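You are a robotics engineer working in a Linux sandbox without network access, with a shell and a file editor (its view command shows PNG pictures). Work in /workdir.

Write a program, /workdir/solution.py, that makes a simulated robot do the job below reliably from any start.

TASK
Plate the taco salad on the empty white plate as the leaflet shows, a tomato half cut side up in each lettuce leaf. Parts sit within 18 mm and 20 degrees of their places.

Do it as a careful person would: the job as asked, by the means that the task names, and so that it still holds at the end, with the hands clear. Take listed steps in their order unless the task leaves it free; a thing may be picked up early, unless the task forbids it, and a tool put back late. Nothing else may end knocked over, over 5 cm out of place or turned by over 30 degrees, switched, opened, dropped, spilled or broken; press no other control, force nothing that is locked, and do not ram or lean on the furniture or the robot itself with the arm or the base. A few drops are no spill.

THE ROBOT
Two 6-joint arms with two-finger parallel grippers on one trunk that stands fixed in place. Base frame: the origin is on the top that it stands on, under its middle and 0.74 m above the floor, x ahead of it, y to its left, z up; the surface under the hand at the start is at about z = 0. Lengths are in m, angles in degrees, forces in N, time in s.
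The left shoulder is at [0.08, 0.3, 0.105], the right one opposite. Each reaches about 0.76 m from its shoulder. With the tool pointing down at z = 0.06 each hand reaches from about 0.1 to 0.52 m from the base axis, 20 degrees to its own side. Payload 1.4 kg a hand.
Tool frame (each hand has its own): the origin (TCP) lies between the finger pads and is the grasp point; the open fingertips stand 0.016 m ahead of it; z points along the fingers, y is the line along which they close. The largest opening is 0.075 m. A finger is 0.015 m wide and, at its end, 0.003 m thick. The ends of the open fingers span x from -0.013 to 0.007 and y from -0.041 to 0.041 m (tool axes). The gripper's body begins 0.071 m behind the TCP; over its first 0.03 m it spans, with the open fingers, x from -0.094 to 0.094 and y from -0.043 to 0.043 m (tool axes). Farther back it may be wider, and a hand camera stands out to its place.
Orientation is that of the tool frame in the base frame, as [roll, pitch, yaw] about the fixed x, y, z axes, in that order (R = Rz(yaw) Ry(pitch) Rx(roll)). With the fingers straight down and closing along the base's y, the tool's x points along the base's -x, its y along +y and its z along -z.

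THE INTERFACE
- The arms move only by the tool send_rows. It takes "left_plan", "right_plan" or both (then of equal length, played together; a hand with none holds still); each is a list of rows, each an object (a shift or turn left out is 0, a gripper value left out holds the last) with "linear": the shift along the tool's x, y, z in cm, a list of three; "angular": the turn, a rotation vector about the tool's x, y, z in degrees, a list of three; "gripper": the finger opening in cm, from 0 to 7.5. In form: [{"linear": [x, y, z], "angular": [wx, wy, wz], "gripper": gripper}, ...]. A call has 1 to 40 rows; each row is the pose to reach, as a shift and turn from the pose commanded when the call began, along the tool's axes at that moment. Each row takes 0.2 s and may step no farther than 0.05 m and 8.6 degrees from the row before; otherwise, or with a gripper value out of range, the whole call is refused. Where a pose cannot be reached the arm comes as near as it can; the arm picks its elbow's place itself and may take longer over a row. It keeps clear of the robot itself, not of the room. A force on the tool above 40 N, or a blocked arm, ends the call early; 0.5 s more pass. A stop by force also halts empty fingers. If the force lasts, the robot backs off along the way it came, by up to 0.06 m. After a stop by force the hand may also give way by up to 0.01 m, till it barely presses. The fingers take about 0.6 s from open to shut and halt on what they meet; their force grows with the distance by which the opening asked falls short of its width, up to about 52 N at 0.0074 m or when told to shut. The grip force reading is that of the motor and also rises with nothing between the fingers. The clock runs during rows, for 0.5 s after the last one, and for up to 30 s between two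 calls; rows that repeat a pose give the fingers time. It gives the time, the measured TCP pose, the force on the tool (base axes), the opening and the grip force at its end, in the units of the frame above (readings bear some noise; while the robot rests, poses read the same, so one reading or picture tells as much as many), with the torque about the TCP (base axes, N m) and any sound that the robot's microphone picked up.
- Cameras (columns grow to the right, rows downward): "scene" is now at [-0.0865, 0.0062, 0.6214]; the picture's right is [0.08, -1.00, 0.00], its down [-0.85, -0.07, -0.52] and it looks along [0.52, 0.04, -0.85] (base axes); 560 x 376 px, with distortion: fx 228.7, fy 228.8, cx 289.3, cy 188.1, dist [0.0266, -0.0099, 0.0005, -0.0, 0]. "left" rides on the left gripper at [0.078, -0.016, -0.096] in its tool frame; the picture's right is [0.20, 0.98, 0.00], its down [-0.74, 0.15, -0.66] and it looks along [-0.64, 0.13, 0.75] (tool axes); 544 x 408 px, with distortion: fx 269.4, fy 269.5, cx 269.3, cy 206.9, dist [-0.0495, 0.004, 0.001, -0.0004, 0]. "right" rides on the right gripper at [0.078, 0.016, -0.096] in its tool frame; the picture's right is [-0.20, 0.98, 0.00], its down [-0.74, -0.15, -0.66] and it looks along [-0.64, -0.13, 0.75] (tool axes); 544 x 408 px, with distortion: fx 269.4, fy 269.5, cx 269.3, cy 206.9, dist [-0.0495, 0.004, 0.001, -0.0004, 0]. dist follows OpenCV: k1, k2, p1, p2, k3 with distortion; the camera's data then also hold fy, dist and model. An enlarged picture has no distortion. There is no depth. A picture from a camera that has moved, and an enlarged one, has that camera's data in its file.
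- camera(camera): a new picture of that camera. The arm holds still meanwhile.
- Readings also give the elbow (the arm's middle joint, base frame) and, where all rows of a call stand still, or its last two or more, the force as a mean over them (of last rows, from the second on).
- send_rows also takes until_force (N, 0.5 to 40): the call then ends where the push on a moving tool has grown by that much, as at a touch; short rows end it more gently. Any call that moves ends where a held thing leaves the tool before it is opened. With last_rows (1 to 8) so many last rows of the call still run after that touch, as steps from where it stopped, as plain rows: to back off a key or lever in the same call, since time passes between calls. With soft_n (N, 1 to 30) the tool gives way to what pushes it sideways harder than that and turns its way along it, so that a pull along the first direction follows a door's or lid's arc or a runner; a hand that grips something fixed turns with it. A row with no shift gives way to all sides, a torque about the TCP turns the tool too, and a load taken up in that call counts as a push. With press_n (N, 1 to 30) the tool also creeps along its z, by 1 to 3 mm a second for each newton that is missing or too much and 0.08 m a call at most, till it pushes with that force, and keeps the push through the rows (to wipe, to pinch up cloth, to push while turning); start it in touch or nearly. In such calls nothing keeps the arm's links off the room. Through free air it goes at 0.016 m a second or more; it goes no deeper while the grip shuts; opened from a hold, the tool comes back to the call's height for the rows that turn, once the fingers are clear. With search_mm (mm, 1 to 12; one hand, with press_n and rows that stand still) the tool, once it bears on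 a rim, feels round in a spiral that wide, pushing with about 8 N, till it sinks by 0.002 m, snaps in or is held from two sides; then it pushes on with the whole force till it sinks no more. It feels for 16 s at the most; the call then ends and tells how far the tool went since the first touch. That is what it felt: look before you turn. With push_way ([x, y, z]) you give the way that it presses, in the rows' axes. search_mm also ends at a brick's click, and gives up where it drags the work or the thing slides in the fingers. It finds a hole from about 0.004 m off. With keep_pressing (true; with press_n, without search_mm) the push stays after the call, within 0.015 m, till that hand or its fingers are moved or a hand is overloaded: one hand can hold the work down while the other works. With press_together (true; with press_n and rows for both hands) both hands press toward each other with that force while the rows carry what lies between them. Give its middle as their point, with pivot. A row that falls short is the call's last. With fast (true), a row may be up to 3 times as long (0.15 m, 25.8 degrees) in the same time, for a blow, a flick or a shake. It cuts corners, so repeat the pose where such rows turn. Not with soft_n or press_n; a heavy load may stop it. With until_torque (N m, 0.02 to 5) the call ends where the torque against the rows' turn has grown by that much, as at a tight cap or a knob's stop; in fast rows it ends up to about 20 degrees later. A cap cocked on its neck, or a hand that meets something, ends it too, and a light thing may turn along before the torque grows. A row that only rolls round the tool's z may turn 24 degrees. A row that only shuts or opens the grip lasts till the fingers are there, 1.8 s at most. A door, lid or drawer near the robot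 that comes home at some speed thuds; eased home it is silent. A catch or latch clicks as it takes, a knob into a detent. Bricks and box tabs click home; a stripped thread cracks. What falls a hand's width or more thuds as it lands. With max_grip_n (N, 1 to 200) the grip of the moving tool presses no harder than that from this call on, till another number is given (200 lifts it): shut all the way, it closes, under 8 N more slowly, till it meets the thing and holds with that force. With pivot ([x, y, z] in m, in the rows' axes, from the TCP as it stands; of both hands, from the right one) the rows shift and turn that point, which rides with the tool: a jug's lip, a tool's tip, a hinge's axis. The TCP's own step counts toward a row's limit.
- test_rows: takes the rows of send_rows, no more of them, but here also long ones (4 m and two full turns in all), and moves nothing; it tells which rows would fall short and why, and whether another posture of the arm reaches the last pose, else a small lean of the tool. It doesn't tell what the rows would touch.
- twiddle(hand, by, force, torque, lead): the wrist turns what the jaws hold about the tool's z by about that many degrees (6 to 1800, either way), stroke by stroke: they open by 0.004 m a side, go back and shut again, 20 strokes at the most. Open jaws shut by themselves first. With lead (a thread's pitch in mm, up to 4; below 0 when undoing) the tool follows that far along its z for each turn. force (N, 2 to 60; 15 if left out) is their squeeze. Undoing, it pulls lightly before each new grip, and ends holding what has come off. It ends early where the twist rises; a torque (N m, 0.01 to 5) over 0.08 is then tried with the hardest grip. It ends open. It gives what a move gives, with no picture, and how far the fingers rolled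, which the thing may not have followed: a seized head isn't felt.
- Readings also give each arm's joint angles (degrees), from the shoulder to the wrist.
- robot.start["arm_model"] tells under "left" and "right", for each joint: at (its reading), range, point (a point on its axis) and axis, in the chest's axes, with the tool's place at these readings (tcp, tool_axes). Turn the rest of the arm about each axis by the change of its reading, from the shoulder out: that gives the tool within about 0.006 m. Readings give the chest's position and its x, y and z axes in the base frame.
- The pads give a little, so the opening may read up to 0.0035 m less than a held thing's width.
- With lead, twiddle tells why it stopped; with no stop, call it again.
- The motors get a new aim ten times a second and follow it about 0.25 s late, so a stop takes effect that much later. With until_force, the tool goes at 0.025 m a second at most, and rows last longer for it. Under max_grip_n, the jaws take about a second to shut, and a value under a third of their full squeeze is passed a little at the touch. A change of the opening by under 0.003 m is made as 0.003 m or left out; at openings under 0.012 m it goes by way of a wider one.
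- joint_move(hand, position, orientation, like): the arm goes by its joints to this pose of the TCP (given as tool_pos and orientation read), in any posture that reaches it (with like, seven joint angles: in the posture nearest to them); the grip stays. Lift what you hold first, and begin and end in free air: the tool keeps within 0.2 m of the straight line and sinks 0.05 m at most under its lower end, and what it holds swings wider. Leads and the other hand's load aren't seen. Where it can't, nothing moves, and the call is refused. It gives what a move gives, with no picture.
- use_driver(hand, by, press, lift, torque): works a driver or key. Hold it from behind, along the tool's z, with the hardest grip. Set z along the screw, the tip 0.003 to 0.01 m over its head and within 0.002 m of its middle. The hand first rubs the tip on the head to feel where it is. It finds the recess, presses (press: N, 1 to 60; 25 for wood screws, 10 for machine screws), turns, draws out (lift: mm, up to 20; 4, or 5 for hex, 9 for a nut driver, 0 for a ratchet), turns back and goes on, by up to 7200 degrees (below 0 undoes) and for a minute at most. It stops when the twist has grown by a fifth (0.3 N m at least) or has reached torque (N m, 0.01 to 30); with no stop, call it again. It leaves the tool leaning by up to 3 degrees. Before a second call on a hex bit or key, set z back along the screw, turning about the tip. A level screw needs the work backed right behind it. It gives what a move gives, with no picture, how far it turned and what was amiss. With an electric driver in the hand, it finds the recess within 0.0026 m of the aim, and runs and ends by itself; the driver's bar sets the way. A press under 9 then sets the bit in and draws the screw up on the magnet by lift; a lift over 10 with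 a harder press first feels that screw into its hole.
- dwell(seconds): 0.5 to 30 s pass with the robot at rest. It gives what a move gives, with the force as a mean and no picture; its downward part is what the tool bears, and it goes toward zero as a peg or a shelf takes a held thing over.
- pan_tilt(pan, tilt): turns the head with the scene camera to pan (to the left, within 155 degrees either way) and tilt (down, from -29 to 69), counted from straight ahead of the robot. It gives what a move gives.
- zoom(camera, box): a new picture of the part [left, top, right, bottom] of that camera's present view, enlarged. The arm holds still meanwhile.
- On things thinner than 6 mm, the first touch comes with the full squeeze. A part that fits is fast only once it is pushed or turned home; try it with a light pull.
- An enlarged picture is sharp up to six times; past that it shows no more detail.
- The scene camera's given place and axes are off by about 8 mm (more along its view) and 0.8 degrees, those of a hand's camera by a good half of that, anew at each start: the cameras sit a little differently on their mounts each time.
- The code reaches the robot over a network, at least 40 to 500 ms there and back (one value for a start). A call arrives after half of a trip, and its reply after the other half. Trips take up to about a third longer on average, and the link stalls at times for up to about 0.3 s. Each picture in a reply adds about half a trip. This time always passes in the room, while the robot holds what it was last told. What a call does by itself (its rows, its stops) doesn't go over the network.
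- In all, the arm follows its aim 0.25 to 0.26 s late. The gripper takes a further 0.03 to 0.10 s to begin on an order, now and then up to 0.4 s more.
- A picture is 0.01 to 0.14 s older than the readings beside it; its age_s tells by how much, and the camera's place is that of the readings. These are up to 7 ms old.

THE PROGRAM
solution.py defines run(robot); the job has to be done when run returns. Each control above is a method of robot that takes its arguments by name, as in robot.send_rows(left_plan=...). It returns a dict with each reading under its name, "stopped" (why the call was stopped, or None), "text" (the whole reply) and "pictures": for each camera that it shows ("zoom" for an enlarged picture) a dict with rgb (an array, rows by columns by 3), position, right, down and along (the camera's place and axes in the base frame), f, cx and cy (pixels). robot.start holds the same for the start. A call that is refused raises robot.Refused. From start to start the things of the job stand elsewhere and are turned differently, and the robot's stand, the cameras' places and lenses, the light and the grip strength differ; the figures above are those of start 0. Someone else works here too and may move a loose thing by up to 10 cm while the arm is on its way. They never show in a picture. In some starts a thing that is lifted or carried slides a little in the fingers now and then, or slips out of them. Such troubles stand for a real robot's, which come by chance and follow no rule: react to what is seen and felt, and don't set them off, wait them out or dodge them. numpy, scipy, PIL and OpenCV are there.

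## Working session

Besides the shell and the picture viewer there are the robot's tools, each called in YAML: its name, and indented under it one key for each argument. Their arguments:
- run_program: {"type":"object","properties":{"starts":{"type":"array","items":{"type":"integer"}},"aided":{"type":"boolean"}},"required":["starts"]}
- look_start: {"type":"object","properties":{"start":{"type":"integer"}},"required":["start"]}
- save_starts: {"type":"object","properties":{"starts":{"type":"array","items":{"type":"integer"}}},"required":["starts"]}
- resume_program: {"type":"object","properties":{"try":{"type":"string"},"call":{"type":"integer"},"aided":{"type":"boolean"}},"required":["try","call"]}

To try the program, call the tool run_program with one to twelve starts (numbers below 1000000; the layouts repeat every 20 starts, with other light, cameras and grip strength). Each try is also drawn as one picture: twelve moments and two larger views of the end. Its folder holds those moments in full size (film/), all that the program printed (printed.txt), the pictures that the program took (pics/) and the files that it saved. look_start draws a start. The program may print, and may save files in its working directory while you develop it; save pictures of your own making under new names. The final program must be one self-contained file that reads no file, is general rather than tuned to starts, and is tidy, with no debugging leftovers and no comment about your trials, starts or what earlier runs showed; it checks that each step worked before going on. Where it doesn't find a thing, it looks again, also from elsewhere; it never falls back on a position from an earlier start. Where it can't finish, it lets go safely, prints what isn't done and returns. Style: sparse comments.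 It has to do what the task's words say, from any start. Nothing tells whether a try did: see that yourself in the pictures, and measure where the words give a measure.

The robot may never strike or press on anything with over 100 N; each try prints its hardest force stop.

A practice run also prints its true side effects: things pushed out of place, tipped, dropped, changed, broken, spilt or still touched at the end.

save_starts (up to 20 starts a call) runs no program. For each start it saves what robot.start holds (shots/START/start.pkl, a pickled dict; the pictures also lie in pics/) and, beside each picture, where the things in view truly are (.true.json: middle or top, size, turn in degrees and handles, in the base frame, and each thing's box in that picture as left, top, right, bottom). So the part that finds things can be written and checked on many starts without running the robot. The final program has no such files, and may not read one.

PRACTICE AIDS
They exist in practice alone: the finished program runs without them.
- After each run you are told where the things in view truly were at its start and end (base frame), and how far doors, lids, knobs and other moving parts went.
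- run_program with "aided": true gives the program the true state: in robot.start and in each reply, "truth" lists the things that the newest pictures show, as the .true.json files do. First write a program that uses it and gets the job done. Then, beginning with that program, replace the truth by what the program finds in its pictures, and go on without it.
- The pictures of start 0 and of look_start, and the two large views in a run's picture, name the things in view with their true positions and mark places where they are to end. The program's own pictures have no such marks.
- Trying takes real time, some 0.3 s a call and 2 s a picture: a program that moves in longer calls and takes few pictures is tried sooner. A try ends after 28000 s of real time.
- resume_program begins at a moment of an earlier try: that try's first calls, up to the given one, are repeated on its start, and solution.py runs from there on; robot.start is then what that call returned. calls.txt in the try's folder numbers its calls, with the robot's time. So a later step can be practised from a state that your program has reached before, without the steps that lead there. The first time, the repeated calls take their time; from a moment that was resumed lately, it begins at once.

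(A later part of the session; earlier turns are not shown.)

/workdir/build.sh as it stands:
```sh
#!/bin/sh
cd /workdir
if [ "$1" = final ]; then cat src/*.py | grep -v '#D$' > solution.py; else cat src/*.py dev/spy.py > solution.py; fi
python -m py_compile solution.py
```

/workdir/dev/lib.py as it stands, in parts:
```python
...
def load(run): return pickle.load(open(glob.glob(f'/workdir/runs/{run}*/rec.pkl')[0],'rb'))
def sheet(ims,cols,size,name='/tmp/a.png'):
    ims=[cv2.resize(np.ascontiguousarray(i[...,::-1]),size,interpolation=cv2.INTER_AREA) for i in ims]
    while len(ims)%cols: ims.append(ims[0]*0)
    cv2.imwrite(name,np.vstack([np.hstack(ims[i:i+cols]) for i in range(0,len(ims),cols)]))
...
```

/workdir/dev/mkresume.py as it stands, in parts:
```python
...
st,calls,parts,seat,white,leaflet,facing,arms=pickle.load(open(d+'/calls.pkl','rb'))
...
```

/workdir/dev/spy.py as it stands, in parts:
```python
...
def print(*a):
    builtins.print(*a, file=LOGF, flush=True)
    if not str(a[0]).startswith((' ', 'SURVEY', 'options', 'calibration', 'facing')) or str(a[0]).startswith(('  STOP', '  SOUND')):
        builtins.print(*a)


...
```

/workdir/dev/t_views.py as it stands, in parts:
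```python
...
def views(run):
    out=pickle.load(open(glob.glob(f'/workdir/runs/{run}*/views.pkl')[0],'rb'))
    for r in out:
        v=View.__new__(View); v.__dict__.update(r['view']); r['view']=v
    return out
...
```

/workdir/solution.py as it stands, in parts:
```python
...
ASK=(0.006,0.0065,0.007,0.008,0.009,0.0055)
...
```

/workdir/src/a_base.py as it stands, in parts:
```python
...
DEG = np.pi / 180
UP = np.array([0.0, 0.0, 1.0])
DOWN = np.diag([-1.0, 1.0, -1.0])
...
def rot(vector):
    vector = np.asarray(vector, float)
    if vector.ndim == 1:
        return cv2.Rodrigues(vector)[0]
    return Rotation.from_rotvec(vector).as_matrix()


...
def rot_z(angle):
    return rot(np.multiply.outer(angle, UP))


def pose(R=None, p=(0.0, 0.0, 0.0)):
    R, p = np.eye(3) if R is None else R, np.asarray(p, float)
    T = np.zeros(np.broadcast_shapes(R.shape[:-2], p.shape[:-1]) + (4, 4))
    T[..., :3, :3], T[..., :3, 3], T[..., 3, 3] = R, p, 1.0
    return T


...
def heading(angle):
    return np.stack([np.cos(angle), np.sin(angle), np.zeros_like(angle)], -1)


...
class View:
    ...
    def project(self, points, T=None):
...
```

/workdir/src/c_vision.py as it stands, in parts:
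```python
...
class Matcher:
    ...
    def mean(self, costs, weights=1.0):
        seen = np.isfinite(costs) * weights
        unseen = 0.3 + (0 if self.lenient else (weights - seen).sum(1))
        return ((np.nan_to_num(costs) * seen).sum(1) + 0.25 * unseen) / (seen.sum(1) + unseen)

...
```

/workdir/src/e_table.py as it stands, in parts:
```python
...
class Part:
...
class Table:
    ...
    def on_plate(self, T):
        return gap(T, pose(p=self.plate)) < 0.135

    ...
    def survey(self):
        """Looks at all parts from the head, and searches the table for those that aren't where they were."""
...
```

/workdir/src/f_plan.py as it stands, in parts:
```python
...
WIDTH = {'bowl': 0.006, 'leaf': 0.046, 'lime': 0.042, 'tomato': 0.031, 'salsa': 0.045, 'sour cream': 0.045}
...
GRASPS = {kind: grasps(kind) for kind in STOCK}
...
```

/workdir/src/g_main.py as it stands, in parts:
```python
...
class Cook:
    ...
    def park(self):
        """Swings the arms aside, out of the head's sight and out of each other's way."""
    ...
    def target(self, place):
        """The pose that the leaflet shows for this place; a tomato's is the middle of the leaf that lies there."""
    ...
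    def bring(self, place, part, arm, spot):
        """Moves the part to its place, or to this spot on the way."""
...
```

```bash
cd /workdir; cat src/e_table.py; cat dev/spy.py; cat dev/tr.sh; cat dev/mkresume.py; ls dev dev/probes
```

```text
# --------------------------------------------------------------- the table

STOCK = {'bowl': 1, 'salsa': 1, 'sour cream': 1, 'leaf': 3, 'lime': 2, 'tomato': 3}
SEEDS = {'bowl': ('green', 300, 0.04), 'salsa': ('ripe', 350, 0.03), 'sour cream': ('blue', 100, 0.027),
         'leaf': ('leafy', 700, 0.018), 'lime': ('leafy', 300, 0.016), 'tomato': ('scarlet', 130, 0.015)}
TIPPING = {'bowl': 0.08, 'salsa': 0.08, 'sour cream': 0.08, 'leaf': 0.12, 'lime': 0.15, 'tomato': 0.4}
TILES = [[(0, 1), (0, -1), (-0.7, -1), (-0.7, 1), (-1, 0)], [(0, -2), (0, 2), (-1, -2), (-1, 2), (1, -1.5), (1, 1.5)]]
LEAF_FLOOR = 0.003


class Part:
    def __init__(self, kind, T, doubt=0.0):
        self.kind, self.T, self.doubt, self.stops = kind, T, doubt, 0
        self.seen, self.verdict = None, (0.0, 0.0)  #D

    @property
    def points(self):
        return apply(self.T, SHAPES[self.kind])

    def surroundings(self, margin):
        return np.vstack([self.points + step for step in ring(margin, 0, count=4)])


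def tipping_cost(kind, tilt):
    usual = tilt / TIPPING[kind]
    if kind == 'tomato':
        return np.interp(tilt / DEG, (0, 58, 75, 160, 175), (0, 0.02, 0.15, 0.15, 0.06))
    return 0.008 * np.minimum(usual, 4) + (0 if kind == 'lime' else 0.05 * np.maximum(usual - 4, 0) ** 2)


def mirrored(T, eye):
    """The other pose of a tomato half that has the same outline: its cut face turned toward the eye, or away."""
    face = apply(T, 0.008 * UP)
    sight = (face - eye) / np.linalg.norm(face - eye)
    axis = T[:3, 2] - 2 * (T[:3, 2] @ sight) * sight
    other = pose(rot(swing(axis)), face - 0.008 * axis)
    rise = Part('tomato', other).points[:, 2].min() - Part('tomato', T).points[:, 2].min()
    return shifted(other, -rise * sight / sight[2])


def holds(leaf, T):
    return leaf.kind == 'leaf' and np.linalg.norm(apply(inv(leaf.T), T[:3, 3])[:2] / (0.036, 0.018)) < 1


def resting(kind, T, level):
    """The poses T, raised or lowered till the part stands on this level."""
    return shifted(T, np.multiply.outer(level - apply(T, SHAPES[kind])[..., 2].min(-1), UP))


class Table:
    """What is known of the things on the table."""

    def __init__(self, head):
        self.head, self.parts = head, []
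        self.plate = self.leaflet = self.facing = None

    @property
    def layout(self):
        return pose(rot_z(self.facing), self.plate)

    def on_plate(self, T):
        return gap(T, pose(p=self.plate)) < 0.135

    def missing(self):
        return [kind for kind, count in STOCK.items() if sum(part.kind == kind for part in self.parts) < count]

    def level(self, matcher, kind, T):
        """The height of what a part stands on, and how unsure that is."""
        if self.on_plate(T):
            return FLOOR + LEAF_FLOOR * (kind == 'tomato' and any(holds(part, T) for part in self.parts)), 0.002
        if kind in ('bowl', 'salsa', 'sour cream'):
            return 0.004, 0.004
        around = apply(T, SHAPES[kind] * [1.3, 1.3, 0]) * [1, 1, 0]
        pale = (matcher.at('white', pose(), around) > 0).sum()
        wood = (matcher.at('wood', pose(), around) > 0).sum()
        return (BOARD if pale > 2 * wood else 0.0), (0.002 if min(pale, wood) < 0.1 * (pale + wood) else 0.004)

    def fit(self, matcher, kind, T, reach, lean=np.eye(3)):
        """The pose of a standing part near T, and the verdict on it. It has this lean unless another fits far better."""
        eye = matcher.view.T[:3, 3]
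        matcher.hide([part for part in self.parts if not holds(part, T) and not holds(Part(kind, T), part.T)
                      and 0.03 < gap(part.T, T) < 0.16
                      and np.linalg.norm(part.T[:3, 3] - eye) < np.linalg.norm(T[:3, 3] - eye)])
        start = T

        def cost(poses):
            rise = apply(poses, SHAPES[kind][::3])[..., 2].min(1) - level
            astray = np.linalg.norm(poses[:, :2, 3] - start[:2, 3], axis=1) / (2 * reach)
            return (matcher.misfit(kind, poses) + 0.02 * (rise / unsure) ** 2 + 0.01 * astray ** 2
                    + tipping_cost(kind, tilt_of(poses)))

        tip = TIPPING[kind]
        level, unsure = self.level(matcher, kind, T)
        if reach > 0.008:
            grid = shifted(T, np.mgrid[-7:8, -7:8, :1].reshape(3, -1).T * reach / 3)
            T = grid[(cost(grid) - 0.4 * matcher.in_sight(kind, grid)).argmin()]
        T = search(cost, T, [0.005, 0.005, 0.002, tip, tip, 0.2], 12)
        level, unsure = self.level(matcher, kind, T)
        guesses = [T, mirrored(T, eye)] if kind == 'tomato' and tilt_of(T) > 0.4 else [T]
        fits = np.array([search(cost, guess, [0.002, 0.002, 0.002, tip / 2, tip / 2, 0.05], 10) for guess in guesses])
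        tipped = fits[cost(fits).argmin()]
        plain = pose(lean @ rot_z(yaw_of(tipped)), tipped[:3, 3])
        plain = search(cost, resting(kind, plain, level), [0.003, 0.003, 0.002, 0, 0, 0.08], 9)
        costs = cost(np.array([plain, tipped]))
        self.gain = costs[0] - costs[1], tilt_of(tipped)  #D
        T = plain if costs[0] < costs[1] + (0.11 if kind == 'leaf' else 0.07) else tipped
        return T, matcher.verdict(kind, T)

    def track(self, matcher, part, reach, close=False):
        """Finds a known part again near where it was. Tells whether it is there; None if the view doesn't show."""
        matcher.hide([])
        if matcher.in_sight(part.kind, part.T) < 0.3:
            return None
        keep_lean = close and part.kind != 'tomato'
        T, verdict = self.fit(matcher, part.kind, part.T, reach, rot(swing(part.T[:3, 2]) * keep_lean))
        share, expected = matcher.in_sight(part.kind, T), matcher.in_sight(part.kind, part.T)
        part.verdict = verdict, share  #D
        if verdict < 1 and (share > 0.75 or share > 0.45 and (close or gap(T, part.T) > 0.008)):
            part.T = T
            return True
        gone = expected > 0.3 and matcher.verdict(part.kind, part.T) > 1.6 and (verdict > 1.3 or share < 0.3)
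        return False if gone else None

    def possible(self, spot):
        ahead, aside, _ = apply(inv(self.leaflet), spot)
        return (ahead < 0 or abs(aside) > 0.26) and 0.06 < np.linalg.norm(spot[:2]) < 0.9 and spot[0] > -0.05

    def detect(self, matchers):
        """Adds the missing parts that show in these views, keeping the best matches of each kind."""
        for kind in self.missing():
            known = len(self.parts)
            room = STOCK[kind] - sum(part.kind == kind for part in self.parts)
            for matcher in matchers * 2 if kind in ('leaf', 'lime', 'tomato') else matchers:
                for spots in self.unexplained(matcher, kind):
                    self.try_at(matcher, kind, spots)
            self.parts[known:] = sorted(self.parts[known:], key=lambda part: part.doubt)[:room]

    def unexplained(self, matcher, kind):
        """For each patch of this kind's colour that no known part covers, its middle and its thickest spot."""
        name, least, height = SEEDS[kind]
        mask = filled(grown(matcher.masks[name], 0.001 * matcher.scale))
        for part in self.parts:
            if part.kind != 'leaf' or kind != 'tomato':
                mask &= ~grown(matcher.view.cover(part.points), 0.003 * matcher.scale)
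        for blob in blobs(mask, least * 1e-6 * matcher.scale ** 2):
            thickest = np.unravel_index(depth_inside(blob).argmax(), blob.shape)[::-1]
            spots = matcher.view.on_level([np.argwhere(blob).mean(0)[::-1], thickest], height)
            if self.possible(spots[0]) and (kind, thickest) not in matcher.tried:
                matcher.tried.add((kind, thickest))
                yield spots

    def try_at(self, matcher, kind, spots):
        turns = rot_z(np.arange(24) * 15 * DEG)
        if kind == 'tomato':
            turns = np.concatenate([turns[::2] @ rot([tip, 0, 0]) for tip in (0.0, 0.8, 1.6, 3.0)])
        offsets = np.vstack([ring(radius, 0, count=8) for radius in (0.001, 0.006, 0.013, 0.025)])
        if kind == 'bowl':
            spots = spots - 0.007 * UP
        poses = pose(turns[:, None, None], spots[:, None] + offsets).reshape(-1, 4, 4)
        poses = resting(kind, poses, 0.005)
        matcher.hide([])
        scores = matcher.misfit(kind, poses)
        if scores.min() < 0.85:
            T, verdict = self.fit(matcher, kind, poses[scores.argmin()], 0.005)
            log('  try', kind, T[:3, 3] * 1e3, round(scores.min(), 2), round(verdict, 2), round(matcher.in_sight(kind, T), 2), level=2)  #D
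            whole = (np.abs(matcher.view.project(Part(kind, T).points) / matcher.view.size - 0.5) < 0.5).all()
            if verdict < 0.9 and whole and matcher.in_sight(kind, T) > 0.3:
                twins = [part for part in self.parts if gap(part.T, T) < 0.02 and (kind, part.kind) != ('tomato', 'leaf')]
                if not twins:
                    self.parts.append(Part(kind, T, verdict))
                    self.parts[-1].verdict = verdict, 1  #D
                elif twins[0].kind == kind and verdict < twins[0].doubt:
                    twins[0].T, twins[0].doubt = T, verdict

    def follow_plate(self, view):
        """Takes the plate's place from this view, and with it that of what lies on it. Gives how far it has moved."""
        plate = find_plate(view)
        if plate is None:
            return 0.0
        moved = np.linalg.norm(plate - self.plate)
        for part in self.parts:
            if moved > 0.006 and self.on_plate(part.T):
                part.T = shifted(part.T, plate - self.plate)
        self.plate = plate
        return moved

    def survey(self):
        """Looks at all parts from the head, and searches the table for those that aren't where they were."""
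        self.follow_plate(self.head.look())
        waiting = sorted(self.parts, key=lambda part: part.T[0, 3])
        centres, matchers = [self.plate], []
        while centres:
            centre = centres.pop()
            near = [part for part in waiting if gap(part.T, pose(p=centre)) < 0.2]
            points = [part.surroundings(0.03) for part in near]
            view = self.head.zoom(np.vstack(points + [ring(0.165, 0.02) + centre] * (centre is self.plate)))
            if centre is self.plate:
                self.follow_plate(view)
            matcher = Matcher(view, centre)
            for part in near:
                waiting.remove(part)
                if self.track(matcher, part, 0.005) is False:
                    log('  lost', part.kind, part.T[:3, 3] * 1e3, part.verdict)  #D
                    self.parts.remove(part)
            matchers.append(matcher)
            centres = [part.T[:3, 3] for part in waiting[:1]]
        for tiles in TILES:
            if self.missing():
                centres = apply(self.layout, np.array([[0.03 + 0.24 * ahead, 0.27 * aside, 0.02] for ahead, aside in tiles]))
                matchers += [Matcher(self.head.zoom(ring(0.2, 0) + centre), centre) for centre in centres]
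                self.detect(matchers)


import pickle, time, atexit
VIEWS = []
import builtins
LOGF = open('log.txt', 'w')


def print(*a):
    builtins.print(*a, file=LOGF, flush=True)
    if not str(a[0]).startswith((' ', 'SURVEY', 'options', 'calibration', 'facing')) or str(a[0]).startswith(('  STOP', '  SOUND')):
        builtins.print(*a)


def score(things, facing):
    plate = np.array([t for t in things if t['name'] == 'serving plate'][0]['centre'])
    out = []
    for step in STEPS:
        for kind, b in step:
            a = facing + (b or 0) * DEG
            spot = plate + (b is not None) * CIRCLE * heading(np.array(a))
            c = [t for t in things if KIND.get(t['name']) == kind]
            if not c:
                out.append(kind[:3] + '?')
                continue
            t = min(c, key=lambda t: np.linalg.norm((t['centre'] - spot)[:2]))
            turn = wrap(t['yaw'] - (a + FACING[kind]) / DEG, 180 if kind == 'leaf' else 360) if kind in FACING else None
            out.append(f"{kind[:3]}{np.linalg.norm((t['centre'] - spot)[:2]) * 1e3:.0f}" + (f"/{turn:.0f}" if turn is not None else '') + (f"t{t['tilt']}" if t.get('tilt', 0) > 3 else ''))
    return ' '.join(out)


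def keep_view(label, view, part, before, arm):
    VIEWS.append(dict(label=label, view=dict(view.__dict__), kind=part.kind, T=part.T, before=before, tool=arm.tool, width=arm.width, side=arm.side, truth=TRUE['things'], n=TRUE['robot'].n))


np.set_printoptions(linewidth=200, suppress=True, precision=1, legacy='1.25')
VERB = 1
TRUE = {'things': [], 'robot': None, 'calls': []}
KIND = {'filled tortilla bowl': 'bowl', 'salsa pot': 'salsa', 'sour cream pot': 'sour cream', 'lettuce leaf': 'leaf', 'vine tomato half': 'tomato', 'lime wedge': 'lime'}


def log(*a, level=1):
    if level <= VERB:
        print(*[np.round(x, 2) if isinstance(x, tuple) and x and isinstance(x[0], float) and 0 else ('(%.2f %.2f)' % x if isinstance(x, tuple) and x and isinstance(x[0], (float, np.floating)) else x) for x in a])


class Spy:
    def __init__(self, robot):
        self.r, self.start, self.Refused = robot, robot.start, robot.Refused
        self.n = 0
        TRUE['robot'] = self

    def __getattr__(self, name):
        def call(**k):
            reply = getattr(self.r, name)(**k)
            self.n += 1
            if reply.get('truth') and reply.get('pictures'):
                TRUE['things'] = reply['truth']
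            if reply.get('stopped'):
                print('  STOP', self.n, reply['stopped'])
            for line in reply['text'].split('\n'):
                if 'sound' in line or 'heard' in line:
                    print('  SOUND', self.n, line)
            TRUE['calls'].append((name, k, {a: b for a, b in reply.items() if a != 'text'}))
            return reply
        return call


def truth_of(part):
    near = [t for t in TRUE['things'] if KIND.get(t['name']) == part.kind]
    if not near:
        return ''
    t = min(near, key=lambda t: np.linalg.norm(np.array(t['centre']) - part.T[:3, 3]))
    return f"| err {(part.T[:3, 3] - t['centre']) * 1e3} yaw {wrap(yaw_of(part.T) / DEG - t['yaw'], 180):.0f} ttilt {t['tilt']} z {t['centre'][2]}"


def report(cook):
    t = cook.table
    out = []
    for place in cook.tries:
        p = cook.occupant(place, 2)
        if p:
            out.append(f"{place[0][:3]}{cook.fault(p, place)*10:.0f}/{p.verdict[0]*10:.0f}")
    TRUE.setdefault('parts', []).append((TRUE['robot'].n, t.plate, [(p.kind, p.T) for p in t.parts]))
    worst = max(t.parts, key=lambda p: p.verdict[0])
    print('SURVEY', TRUE['robot'].n, len(t.parts), t.missing() or '', 'worst', worst.kind, round(worst.verdict[0], 2), ' '.join(out))


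def final(cook):
    atexit.unregister(final)
    pickle.dump(VIEWS, open('views.pkl', 'wb'))
    pickle.dump((dict(TRUE['robot'].start), TRUE['calls'], TRUE.get('parts'), cook.head.seat, cook.head.white, cook.table.leaflet, cook.table.facing, [(a.offsets, a.seat, a.white) for a in cook.arms]), open('calls.pkl', 'wb'))
    print('FINAL tries', {k: round(v, 1) for k, v in cook.tries.items() if v > 1.3}, 'cpu', round(time.process_time()))
    if TRUE['things'] and cook.table.facing is not None:
        cook.head.look()
        print('SCORE', score(TRUE['things'], round(cook.table.facing / (15 * DEG)) * 15 * DEG))


def slant(tool):
    return round(np.degrees(np.arccos(min(1, -tool[2, 2]))))
#!/bin/sh
# tr.sh RUN [before] : log lines ahead of each trouble
grep -B${2:-5} "looking again\|STOP\|too hard" /workdir/runs/$1/log.txt | grep -v "^options" | sed -e 's/  */ /g' -e 's/\[ /[/g' | cut -c1-135
"""usage: mkresume.py RUN probe.py [prefix] -> solution.py that restores RUN's calibration and calls probe(cook)"""
import pickle,glob,sys,base64,zlib,os
os.system('/workdir/build.sh')
d=glob.glob(f'/workdir/runs/{sys.argv[1]}')[0]
st,calls,parts,seat,white,leaflet,facing,arms=pickle.load(open(d+'/calls.pkl','rb'))
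for p in st['pictures'].values(): p['rgb']=p['rgb']*0
blob=base64.b64encode(zlib.compress(pickle.dumps((st,parts[-1][1],seat,white,leaflet,facing,arms))))
src=open('/workdir/solution.py').read()
src+=f'''
BLOB={blob!r}
{sys.argv[3] if len(sys.argv)>3 else ''}
def run(robot):
    import base64,zlib
    st,plate,seat,white,leaflet,facing,arms=pickle.loads(zlib.decompress(base64.b64decode(BLOB)))
    robot=Spy(robot); robot.start=st
    cook=Cook(robot); atexit.register(final,cook)
    now=robot.dwell(seconds=0.5)
    for a,c in zip(cook.arms,arms):
        a.offsets,a.seat,a.white=c; a.take(now); a.aim=a.read
    t=cook.table; cook.head.seat,cook.head.white,t.leaflet,t.facing,t.plate=seat,white,leaflet,facing,plate
    cook.prepare=lambda:None
    probe(cook)
    final(cook)
'''+open(sys.argv[2]).read()
open('/workdir/solution.py','w').write(src)
dev:
camfit.pkl
camfit.py
crops.py
data_main.py
ed.py
jfit.py
kin.py
lib.py
mkresume.py
probe_main.py
probes
rect.py
rep.py
spy.py
t_cal.py
t_calls.py
t_det.py
t_det2.py
t_fit.py
t_grips.py
t_lag.py
t_lag2.py
t_lag3.py
t_plan.py
t_refit.py
t_self.py
t_self2.py
t_self3.py
t_self4.py
t_shape.py
t_views.py
tips.py
tr.sh
truecam.py
v.py

dev/probes:
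hook.py
lim.py
many.py
poll.py
pos.py
selfc.py
small.py
styles.py
sway.py
thin.py
thin2.py
```

```bash
cd /workdir; sed -n 1,110p src/c_vision.py; cat dev/probes/hook.py; cat dev/probes/thin2.py
```

```text
# ------------------------------------------------------------------ shapes

def lime_skin(along, arc):
    x, turn = (v.ravel() for v in np.meshgrid(along, arc))
    radius = 0.0245 * np.sqrt(1 - (x / 0.029) ** 2)
    normals = np.stack([x * 0.64, radius * np.cos(turn), radius * np.sin(turn)], 1)
    return np.stack([x, normals[:, 1] - 0.012, normals[:, 2] - 0.012], 1), normals / 0.024


def lime_flesh():
    side = np.array([[x, -0.012, z] for x in np.linspace(-0.016, 0.016, 5) for z in (-0.009, -0.002, 0.004)])
    ends = np.array([[x, y, z] for x in (-0.021, 0.021) for y, z in ((-0.009, -0.009), (-0.009, 0), (0, -0.009))])
    normals = [[0, -1, 0]] * len(side) + [[0, 0, -1]] * len(side) + (np.sign(ends) * [1, 0, 0]).tolist()
    return np.vstack([side, side[:, [0, 2, 1]], ends]), np.array(normals)


def patch(z, *radii):
    points = np.vstack([ring(radius, z, count=12) for radius in radii])
    return points, np.tile(UP, (len(points), 1))


def tomato_red():
    face, up = patch(0.008, 0.0135)
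    skin = np.vstack([ring(np.cos(t), -np.sin(t), count=8) for t in (0.3, 0.7, 1.1)])
    return np.vstack([face, 0.008 * UP + 0.0135 * skin]), np.vstack([up, skin])


RIM = ring(0.0548 + 0.0042 * np.cos(np.arange(80) * np.pi / 5), 0.0265, count=80)
POT = np.vstack([ring(0.0225, 0.015, count=24), ring(0.0215, -0.015, count=24)])
POT_LIPS = ring(0.0221, 0.015, count=32), ring(0.0194, 0.0148, count=32)
SHAPES = {
    'bowl': np.vstack([RIM, ring(0.047, 0.0), ring(0.032, -0.027)]),
    'leaf': np.vstack([ring(0.0424, 0.0103, 0.0231, 40), ring(0.037, -0.002, 0.0205, 24), ring(0.022, -0.0105, 0.012, 12)]),
    'tomato': np.vstack([ring(0.0153, 0.008, count=32)] + [ring(0.0146 * np.cos(t), 0.008 - 0.0164 * np.sin(t), count=20)
                                                            for t in (0.3, 0.6, 0.9, 1.2, 1.5)]),
    'sour cream': POT,
    'salsa': POT,
    'lime': np.vstack([lime_skin(np.linspace(-0.021, 0.021, 11), np.linspace(0, np.pi / 2, 8))[0],
                       [[-0.021, -0.012, -0.012], [0.021, -0.012, -0.012]]]),
}
OUTLINES = {'leaf': 'leafy', 'lime': 'leafy', 'tomato': 'ripe'}
LIPS = {'salsa': ('dark', 'ripe'), 'sour cream': ('blue', 'blue')}
MARKS = {
    'leaf': [('leafy', patch(0.002, 0.006, 0.015))],
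    'lime': [('skin', lime_skin(np.linspace(-0.017, 0.017, 5), np.linspace(0.2, 1.37, 5))), ('flesh', lime_flesh())],
    'tomato': [('core', patch(0.008, 0.0015)), ('red', tomato_red())],
    'salsa': [('black', patch(0.015, 0.0212)), ('ripe', patch(0.012, 0.006, 0.014))],
    'sour cream': [('blue', patch(0.015, 0.0212)), ('white', patch(0.012, 0.006, 0.014))],
}
LIMITS = {'bowl': 0.48, 'leaf': 0.28, 'lime': 0.2, 'tomato': 0.4, 'salsa': 0.36, 'sour cream': 0.28}


# ------------------------------------------------------------------ vision

WAYS = ring(1, 0, count=28)[:, :2].astype(np.float32)
RANDOM = np.random.default_rng(0)


def grown(mask, by):
    size = 2 * max(int(round(by)), 0) + 1
    return cv2.dilate(mask.astype(np.uint8), cv2.getStructuringElement(cv2.MORPH_ELLIPSE, (size, size))) > 0


def shrunk(mask, by):
    return ~grown(~mask, by)


def filled(mask):
    mask = mask.astype(np.uint8)
    contours = cv2.findContours(mask, cv2.RETR_EXTERNAL, cv2.CHAIN_APPROX_SIMPLE)[0]
    return cv2.drawContours(mask, contours, -1, 1, -1) > 0


def blobs(mask, least=1):
    count, labels, stats, _ = cv2.connectedComponentsWithStats(mask.astype(np.uint8))
    return [labels == i for i in range(1, count) if stats[i, cv2.CC_STAT_AREA] >= least]


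def touching(mask, seeds):
    labels = cv2.connectedComponents(mask.astype(np.uint8))[1]
    return np.isin(labels, labels[seeds & mask])


def depth_inside(mask):
    return cv2.distanceTransform(mask.astype(np.uint8), cv2.DIST_L2, cv2.DIST_MASK_PRECISE)


def blurred(field, sigma):
    return cv2.GaussianBlur(field.astype(np.float32), (0, 0), max(sigma, 0.5))


def sample(field, pixels):
    flat = pixels.reshape(-1, pixels.shape[-2], 2).astype(np.float32)
    return cv2.remap(field, flat, None, cv2.INTER_LINEAR, borderValue=np.nan).reshape(pixels.shape[:-1])


def colours(view, scale):
    """Masks of the colours that tell the things apart; scale is in pixels a metre."""
    balanced = blurred(view.rgb, 0.0003 * scale) / view.white.astype(np.float32)
    hue, sat, value = cv2.split(cv2.cvtColor(balanced, cv2.COLOR_RGB2HSV))
    hue = np.where(hue > 320, hue - 360, hue)
    green = (hue > np.where(sat > 0.55, 47, 57)) & (hue < 150) & (value > 0.1) & ~view.blocked
    green &= sat > np.interp(value, (0.3, 0.6), (0.38, 0.17))
    red = (hue < 24) & (sat > 0.55) & (value > 0.2) & ~view.blocked
    ripe = filled(touching(red | (hue < 19) & (sat > 0.24) & (value > 0.2) & ~view.blocked, red))
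    pale = blurred(balanced[..., 2] / (balanced[..., 0] + 0.01), 0.0007 * scale)
    skin = green & (sat > 0.7) & (hue > 72)
    return {
def probe(cook):
    t = cook.table
    cook.park(); t.survey()
    bowl = [p for p in t.parts if p.kind == 'bowl'][0]
    arm = cook.arms[0]
    home, place = bowl.T, cook.target(('bowl', None))
    for rep, w in enumerate(ASK):
        WIDTH['bowl'] = w
        bowl = [p for p in t.parts if p.kind == 'bowl'][0]
        try:
            if rep % 2 == 0: cook.bring(('bowl', None), bowl, arm, None)
            else:
                occ = cook.occupant; cook.occupant = lambda *a: None
                cook.bring(('bowl', None), bowl, arm, home); cook.occupant = occ
        except Trouble as e:
            print('trouble', e)
        cook.park(); t.survey()
import numpy as np, collections
def run(robot):
    s = robot.start
    side = min(('left', 'right'), key=lambda k: s[k + '_tool_pos'][2])
    rng = np.random.default_rng(0)
    def g(mm, **k):
        r = robot.send_rows(**{side + '_plan': [{'gripper': mm / 10}]}, **k)
        return round(r[side + '_gripper_width'] * 1e3, 1), r[side + '_grasp_force']
    out = []
    for rep in range(COUNT):
        g(rng.uniform(*OPEN), max_grip_n=200)
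        out.append(g(ASKED))
    a = np.array(out)
    for i in range(0, COUNT, 25): print(np.percentile(a[i:i + 25], [0, 50, 100], 0).T.round(1).tolist())
    print(out[:12])
    g(24)
```

```bash
cd /workdir; cat runs/058_start12/log.txt | cut -c1-170 | head -30; ls runs/058_start12 runs/058_start12/pics | head -40; cat dev/lib.py; cat dev/t_views.py; python - <<'E'
import json
for t in json.load(open('shots/0/pics/000_scene.true.json')) if isinstance(json.load(open('shots/0/pics/000_scene.true.json')),list) else json.load(open('shots/0/pics/000_scene.true.json'))['things']:
    if 'bowl' in t['name']: print(t)
E
```

```text
  hover bowl True (0.32 0.95) shift [16.8  6.  -2.6] z -0.0 tilt 13 | err [ 9.4 -6.3  0.3] yaw -0 ttilt 12 z 0.033
  shut True 0.0063 0.0 tilt 14 opening 28 elbow 79
  in hand 1.5 [-0.2 -1.1 -0.3] [-4.6 16.1 -2. ] 0.0063 | err [-154.3 -334.3   53. ] yaw 4 ttilt 11 z 0.033
  rim [78, 78] 78 [ 4.   3.  -0.3]
  set down 0.4 tilt 14 lean 0 off [ 0. -0.  0.] elbow 60
  rim [84, 84] 84 [-1.1 -0.1 -0.3]
  put (1.68 0.98) [-0.2 -0.7  0. ] yaw 0 tilt 0 | err [-153.4 -335.6    0. ] yaw 3 ttilt 11 z 0.033
  lost bowl [343.6   1.4  33. ] (1.67 1.00)
  hover bowl True (0.46 0.97) shift [ 2.3 -2.2  0.6] z 3.0 tilt 11 | err [ -5.7 -14.3   2.7] yaw -0 ttilt 11 z 0.033
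  shut True 0.007 0.0 tilt 3 opening 28 elbow 85
  in hand 0.91 [17.3  3.5 10.8] [-5.8  6.4 -2. ] 0.007 | err [-13.2 -29.3  31.9] yaw 3 ttilt 10 z 0.032
  rim [0, 0] 0 [0. 0. 0.]
  set down 0.4 tilt 10 lean 13 off [ 0.  0. -0.] elbow 89
  miss [-0.7 -0.1  0.7] [0.6 0.2 2.8] then [-0.  -0.1 -0.2]
  rim [0, 0] 0 [0. 0. 0.]
  put (0.47 0.85) [ 3.7  1.9 -5.5] yaw -4 tilt 0 | err [ -9.8 -11.4  -1.6] yaw -4 ttilt 10 z 0.032
  hover bowl True (0.30 0.99) shift [-0.3  3.  -3.4] z -0.0 tilt 11 | err [-9.5 -9.9  0.4] yaw -0 ttilt 10 z 0.032
  shut True 0.0077 0.0 tilt 12 opening 29 elbow 82
  in hand 1.49 [-0.2  0.6  0. ] [-5.  16.  -2.6] 0.0077 | err [-154.9 -335.1   52.4] yaw 5 ttilt 10 z 0.032
  rim [78, 78] 77 [1.1 0.  0. ]
  set down 0.4 tilt 14 lean 0 off [-0. -0.  0.] elbow 61
  rim [83, 83] 83 [-1.  -0.   0.3]
  put (1.66 0.99) [ 0.4 -2.1  0. ] yaw 0 tilt 0 | err [-154.8 -338.     1. ] yaw 4 ttilt 10 z 0.032
  lost bowl [344.2   0.   33. ] (1.67 1.00)
  hover bowl True (0.35 0.97) shift [-1.6 -1.5 -3.5] z -0.7 tilt 10 | err [ -9.1 -14.8  -0.4] yaw 1 ttilt 10 z 0.032
  shut True 0.0075 0.1 tilt 2 opening 30 elbow 87
  in hand 0.92 [17.8  1.4 10.5] [-4.9  7.1 -1.8] 0.0075 | err [-12.1 -31.3  32.6] yaw 2 ttilt 10 z 0.032
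  rim [0, 0] 0 [0. 0. 0.]
  set down 0.4 tilt 10 lean 13 off [ 0.  0. -0.] elbow 87
  miss [-1.5 -1.   0.1] [1.6 0.1 3.5] then [-1.2 -0.5 -2.2]
runs/058_start12:
calls.pkl
calls.txt
film
film.png
log.txt
pics
printed.txt
solution.py
views.pkl

runs/058_start12/pics:
047_scene.json
047_scene.png
051_scene.json
051_scene.png
052_zoom.json
052_zoom.png
053_zoom.json
053_zoom.png
054_zoom.json
054_zoom.png
055_zoom.json
055_zoom.png
056_zoom.json
056_zoom.png
057_zoom.json
057_zoom.png
058_zoom.json
058_zoom.png
060_zoom.json
060_zoom.png
061_zoom.json
061_zoom.png
062_zoom.json
062_zoom.png
063_zoom.json
063_zoom.png
064_zoom.json
064_zoom.png
import pickle,glob,sys,os
for _f in sorted(glob.glob('/workdir/src/[a-y]_*.py')): exec(compile(open(_f).read(),_f,'exec'))
VERB=1
def log(*a,level=1):
    if level<=VERB: print(*a)
np.set_printoptions(linewidth=200,suppress=True,precision=1,legacy='1.25')
def load(run): return pickle.load(open(glob.glob(f'/workdir/runs/{run}*/rec.pkl')[0],'rb'))
def sheet(ims,cols,size,name='/tmp/a.png'):
    ims=[cv2.resize(np.ascontiguousarray(i[...,::-1]),size,interpolation=cv2.INTER_AREA) for i in ims]
    while len(ims)%cols: ims.append(ims[0]*0)
    cv2.imwrite(name,np.vstack([np.hstack(ims[i:i+cols]) for i in range(0,len(ims),cols)]))
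class FakeRobot:
    def __init__(s,st): s.start=st
RUNS=['006_start0']+['007_start%d'%s for s in (1,2,7,9,12,14,15,16,17)]
def loadr(run): return pickle.load(open(f'/workdir/runs/{run}/rec.pkl','rb'))
def white(rec,st,cam):
    r=[r for r in rec if r['cam']==cam and r['what'] in('all','calib')][0]
    v=View(r['pic']); m=v.cover(ring(0.08,0)+np.array(st['truth'][0]['centre']))&(v.rgb.max(2)>70)
    return np.median(v.rgb[m],0)
KIND={'filled tortilla bowl':'bowl','salsa pot':'salsa','sour cream pot':'sour cream','lettuce leaf':'leaf','vine tomato half':'tomato','lime wedge':'lime'}
def calibrated(run):
    """views with calibrated poses, truth shifted into the calibration's frame"""
    st,rec=loadr(run); seat,c=pickle.load(open(f'/tmp/cal_{run}.pkl','rb'))
    arms={s:Arm(FakeRobot(st),s) for s in c}; full=View(rec[0]['pic']); out=[]
    for r in rec:
        v=View(r['pic'])
        if r['cam']=='scene': v.T=full.given@seat@inv(full.given)@v.given
        else:
            a=arms[r['cam']]; v.tool=a.true_pose(r['read'],c[a.side][0]); v.T=v.tool@c[a.side][1]@inv(r['read'])@v.given
        v.white=white(rec,st,r['cam']); r['view']=v
    return st,rec
from lib import *
def views(run):
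    out=pickle.load(open(glob.glob(f'/workdir/runs/{run}*/views.pkl')[0],'rb'))
    for r in out:
        v=View.__new__(View); v.__dict__.update(r['view']); r['view']=v
    return out
def mask_of(M,k): return None if k=='bowl' else M.masks[OUTLINES[k] if k in OUTLINES else LIPS[k][0]]
def crop(v,kind,Ts,txt,mask=None,S=240):
    px=v.project(Part(kind,Ts[0]).points); c=px.mean(0); r=max(np.ptp(px,axis=0).max()*0.8,10); k=S/2/r
    A=np.array([[k,0,S/2-c[0]*k],[0,k,S/2-c[1]*k]])
    im=cv2.warpAffine(np.ascontiguousarray(v.rgb),A,(S,S)); im=(255*(im/255)**.75).astype(np.uint8)
    if mask is not None:
        m=cv2.warpAffine(mask.astype(np.uint8)*255,A,(S,S))>127
        cv2.drawContours(im,cv2.findContours(m.astype(np.uint8),cv2.RETR_LIST,cv2.CHAIN_APPROX_NONE)[0],-1,(255,255,0),1)
    for T,col in zip(Ts,[(255,0,255),(0,255,255)]):
        sh=RIM if kind=='bowl' else POT_LIPS[0] if kind in LIPS else SHAPES[kind]
        p=(v.project(apply(T,sh))@A[:,:2].T+A[:,2]).astype(np.int32)
        cv2.polylines(im,[p if kind=='bowl' else cv2.convexHull(p)],True,col,1)
    cv2.putText(im,txt,(2,12),0,.45,(255,255,255),1); return im
if __name__=='__main__':
    V=views(sys.argv[1]); ims=[]
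    for i,r in enumerate(V):
        if (r['label'] in sys.argv[2].split(',') or str(i) in sys.argv[2].split(',')) and (len(sys.argv)<4 or r['kind'][:4] in sys.argv[3]):
            M=Matcher(r['view'],r['T'][:3,3])
            ims.append(crop(r['view'],r['kind'],[r['T'],r['before']],f"{i} {r['label']} n{r['n']} {r['side'][0]}",mask_of(M,r['kind'])))
    sheet(ims[:24],6,(240,240))
{'name': 'filled tortilla bowl', 'centre': [0.444, 0.346, 0.034], 'size': [0.118, 0.118, 0.054], 'yaw': -146.0, 'tilt': 0, 'foot_top_z': [0.007, 0.061], 'box': [177, 122, 212, 153]}
```

```bash
cd /workdir; grep -h -A3 "hover bowl" runs/04[46]_start*/log.txt | grep -E "shut|in hand" | cut -c1-170 | head -30; grep -h "put.*" runs/046_start13/log.txt | head -3
```

```text
  shut True 0.0046 10.9 tilt 20 opening 27 elbow 53
  in hand 0.46 [ 0.8  1.7 -0.3] [-2.4 -1.9 -0.8] 0.0046 | err [ 0.7 -3.8 -1.5] yaw -3 ttilt 2 z 0.076
  shut True 0.0042 12.7 tilt 10 opening 27 elbow 78
  in hand 0.41 [3.1 0.1 1.9] [ 3.5  2.6 -3.9] 0.0039 | err [ 0.6 -6.9 -3.5] yaw -2 ttilt 4 z 0.062
  shut True 0.0042 18.8 tilt 10 opening 27 elbow 114
  in hand 0.31 [-0.1 -1.  -0.3] [-2.7 -0.4  1.4] 0.0042 | err [ -3.1 -13.2   1.1] yaw -1 ttilt 2 z 0.063
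  shut True 0.0037 53.8 tilt 14 opening 27 elbow 79
  in hand 0.46 [-0.7  9.8  1.3] [-5.  -0.7 -0.1] 0.0037 | err [ 5.2 -8.4  1.3] yaw 1 ttilt 3 z 0.059
  shut True 0.0044 13.0 tilt 5 opening 27 elbow 70
  in hand 0.32 [-1.7  3.8 -0.3] [-4.  -1.1  0.8] 0.0044 | err [-4.4  1.9 -2.3] yaw -2 ttilt 3 z 0.065
  shut True 0.0043 16.3 tilt 11 opening 27 elbow 96
  in hand 0.37 [-2.8  4.5 -0.9] [-5.6 -3.  -0. ] 0.0043 | err [-6.6  2.2  2.3] yaw 0 ttilt 5 z 0.061
  shut True 0.0046 12.1 tilt 10 opening 27 elbow 82
  in hand 0.27 [-1.7 -2.  -0. ] [ 3.2  0.1 -2.5] 0.0043 | err [-4.2  0.   0.5] yaw -0 ttilt 4 z 0.06
  shut True 0.004 20.3 tilt 20 opening 27 elbow 54
  in hand 0.52 [ 0.1  1.4 -0.5] [-2.8 -0.3 -2.1] 0.004 | err [ 1.7 -6.6 -3. ] yaw -4 ttilt 6 z 0.078
  shut True 0.0042 20.2 tilt 10 opening 27 elbow 115
  in hand 0.26 [-0.4 -1.  -0.5] [-2.3 -0.4  1.6] 0.0042 | err [ -3.  -14.5   1.1] yaw -0 ttilt 2 z 0.063
  put (0.25 0.98) [1.2 0.6 1.1] yaw -1 tilt 0 | err [1.6 2.6 1.1] yaw -4 ttilt 0 z 0.033
  put (0.84 1.00) [ 2.7 -0.1  2.9] yaw 3 tilt 0 | err [-6.7 -1.1  2.4] yaw -3 ttilt 0 z 0.017
  put (0.67 1.00) [-2.   0.5  2.4] yaw 0 tilt 0 | err [ 5.3 -2.2  1.9] yaw 1 ttilt 0 z 0.011
```

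```bash
cd /workdir/dev; python - <<'E'
from t_views import *
ims=[]
for run in ['046_start13','046_start17','046_start19','046_start7']:
    V=views(run)
    for r in V:
        if r['kind']=='bowl' and r['label'] in('hover','hand'):
            v=r['view']; px=v.project(Part('bowl',r['T']).points); c=px.mean(0); rr=max(np.ptp(px,axis=0).max()*0.7,10); S=400;k=S/2/rr
            A=np.array([[k,0,S/2-c[0]*k],[0,k,S/2-c[1]*k]])
            ims.append(cv2.warpAffine(np.ascontiguousarray(v.rgb),A,(S,S),flags=cv2.INTER_CUBIC))
sheet(ims[:8],4,(400,400))
E
```

```text
(no output)
```

View /tmp/a.png

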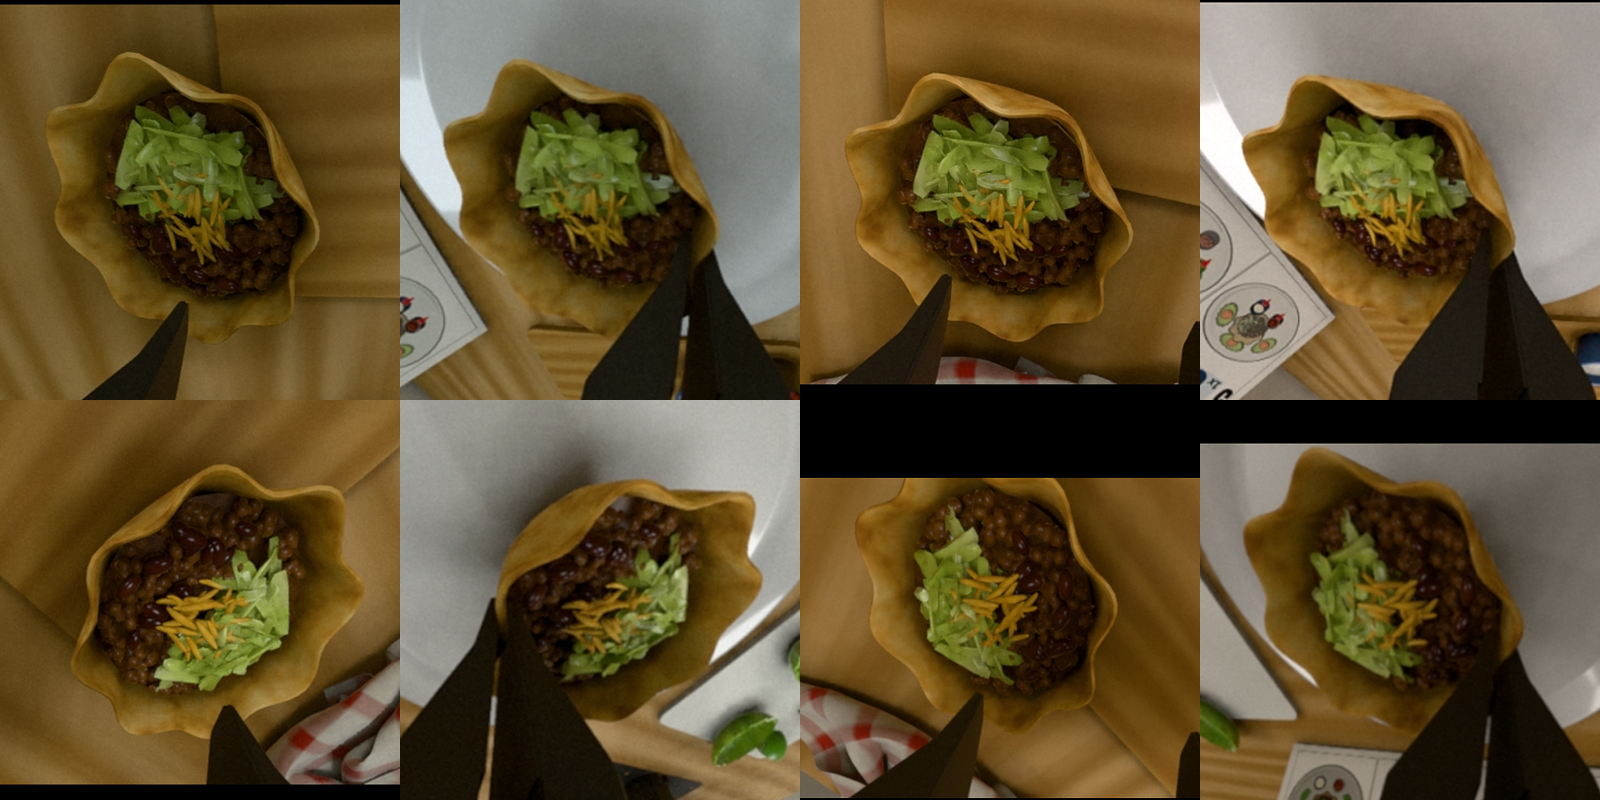

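```bash
cd /workdir; grep -n "SURVEY" runs/046_start13/log.txt | head -2; sed -n 30,60p runs/046_start13/calls.txt | cut -c1-100
cat > dev/probes/hook.py <<'E'
def bowl_grasps(roll, depth):
    def grasp(spin, roll, pitch, point, depth):
        R = rot_z(spin * DEG) @ rot([roll * DEG, 0, 0]) @ rot([0, pitch * DEG, 0]) @ DOWN
        return pose(R, point + R @ [0.002, 0, depth - 0.016])
    return np.array([[grasp(valley + side * 90, side * roll, pitch, heading(valley * DEG) * 0.0475 + 0.016 * UP, depth)]
                     for valley in np.arange(22.5, 360, 45) for side in (-1, 1) for pitch in (-20, -10, 0, 10, 20)])


def probe(cook):
    t = cook.table
    cook.park(); t.survey()
    bowl = [p for p in t.parts if p.kind == 'bowl'][0]
    arm = cook.arms[0]
    home, place = bowl.T, cook.target(('bowl', None))
    for rep, (roll, depth, w) in enumerate(ASK):
        WIDTH['bowl'] = w
        GRASPS['bowl'] = bowl_grasps(roll, depth)
        print(' REP', roll, depth, w)
        bowl = [p for p in t.parts if p.kind == 'bowl'][0]
        try:
            if not t.on_plate(bowl.T):
                cook.tries[('bowl', None)] = 0
                cook.bring(('bowl', None), bowl, arm, None)
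            else:
                occ = cook.occupant; cook.occupant = lambda *a: None
                try: cook.bring(('bowl', None), bowl, arm, home)
                finally: cook.occupant = occ
        except Trouble as e:
            print('trouble', e)
        cook.park(); t.survey()
E
python dev/mkresume.py 046_start13 dev/probes/hook.py "ASK=[(30,0.011,0.0068)]*4+[(25,0.011,0.0068)]*2+[(30,0.011,0.008)]*2"
```

```text
3:SURVEY 50 10 ['leaf'] worst bowl 0.58 
12:SURVEY 87 10 ['leaf'] worst leaf 0.51 bow1/3
30 58.4 s camera
31 61.2 s send_rows
32 62.3 s dwell
33 62.3 s camera
34 70.0 s send_rows
35 70.1 s camera
36 70.2 s zoom
37 71.9 s camera
38 72.4 s camera
39 72.6 s zoom
40 72.8 s zoom
41 72.9 s zoom
42 73.0 s zoom
43 73.1 s zoom
44 73.2 s zoom
45 81.7 s zoom
46 81.8 s zoom
47 81.9 s zoom
48 82.0 s zoom
49 82.1 s zoom
50 82.1 s zoom
51 86.3 s send_rows
52 87.4 s dwell
53 87.4 s zoom
54 89.5 s send_rows
55 90.8 s send_rows
56 91.9 s dwell
57 93.5 s send_rows
58 95.6 s send_rows
59 99.4 s send_rows
60 100.4 s dwell
```

resume_program:
  try: "046_start13"
  call: 37
  aided: true

```text
start 13: the program ran to its end; ended at 240 s after 230 calls; force stops 0; side effects: none; picture: runs/059_start13/film.png
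truly, at the start (base frame, m): serving plate middle [0.286, 0.154, 0.012], turned -92.0 degrees; filled tortilla bowl middle [0.443, 0.448, 0.033], turned -85.0 degrees; salsa pot middle [0.198, 0.358, 0.022], turned 83.0 degrees; sour cream pot middle [0.262, 0.369, 0.022], turned -84.0 degrees; lettuce leaf middle [0.174, -0.079, 0.018], turned 151.0 degrees; vine tomato half middle [0.414, -0.194, 0.015], turned 105.0 degrees; lettuce leaf middle [0.3, -0.09, 0.018], turned -91.0 degrees; vine tomato half middle [0.404, -0.252, 0.015], turned 6.0 degrees; lettuce leaf middle [0.33, -0.266, 0.016], turned 106.0 degrees; vine tomato half middle [0.315, -0.175, 0.015], turned -90.0 degrees; lime wedge middle [0.261, -0.205, 0.019], turned -90.0 degrees; lime wedge middle [0.206, -0.205, 0.019], turned -84.0 degrees; prep board middle [0.305, 0.418, 0.004], turned -90.0 degrees; prep board middle [0.3, -0.145, 0.004], turned -90.0 degrees; plating leaflet middle [0.565, 0.116, 0.133], turned -93.0 degrees; checked tea towel middle [0.317, 0.685, 0.024], its own corners [[0.354, 0.634, 0.001], [0.196, 0.702, 0.001], [0.243, 0.618, 0.001], [0.503, 0.749, 0.001]], 17% lying open
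truly, at the end (base frame, m): serving plate middle [0.286, 0.154, 0.012], turned -92.0 degrees; filled tortilla bowl middle [0.326, 0.227, 0.033], turned -73.0 degrees; salsa pot middle [0.198, 0.358, 0.022], turned 83.0 degrees; sour cream pot middle [0.262, 0.369, 0.022], turned -84.0 degrees; lettuce leaf middle [0.174, -0.079, 0.018], turned 151.0 degrees; vine tomato half middle [0.414, -0.194, 0.015], turned 105.0 degrees; lettuce leaf middle [0.3, -0.09, 0.018], turned -91.0 degrees; vine tomato half middle [0.404, -0.252, 0.015], turned 6.0 degrees; lettuce leaf middle [0.33, -0.266, 0.016], turned 106.0 degrees; vine tomato half middle [0.315, -0.175, 0.015], turned -90.0 degrees; lime wedge middle [0.261, -0.205, 0.019], turned -90.0 degrees; lime wedge middle [0.206, -0.205, 0.019], turned -84.0 degrees; checked tea towel middle [0.317, 0.685, 0.024], its own corners [[0.354, 0.634, 0.001], [0.196, 0.702, 0.001], [0.243, 0.618, 0.001], [0.503, 0.749, 0.001]], 17% lying open; prep board middle [0.305, 0.418, 0.004], turned -90.0 degrees
  STOP 70 stopped in row 1 (left hand): the held thing left the tool; the commanded pose is now the measured one
trouble the bowl is not where it was
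trouble the bowl is not where it was
trouble the bowl is not where it was
trouble the bowl is not where it was
trouble the bowl is not where it was
trouble the bowl is not where it was
FINAL tries {} cpu 36
SCORE bow83/17 lea256/-1 lea329/-69 lea161/67 tom335 tom413 tom245 sou259 sal167 lim442/-115 lim277/115
```

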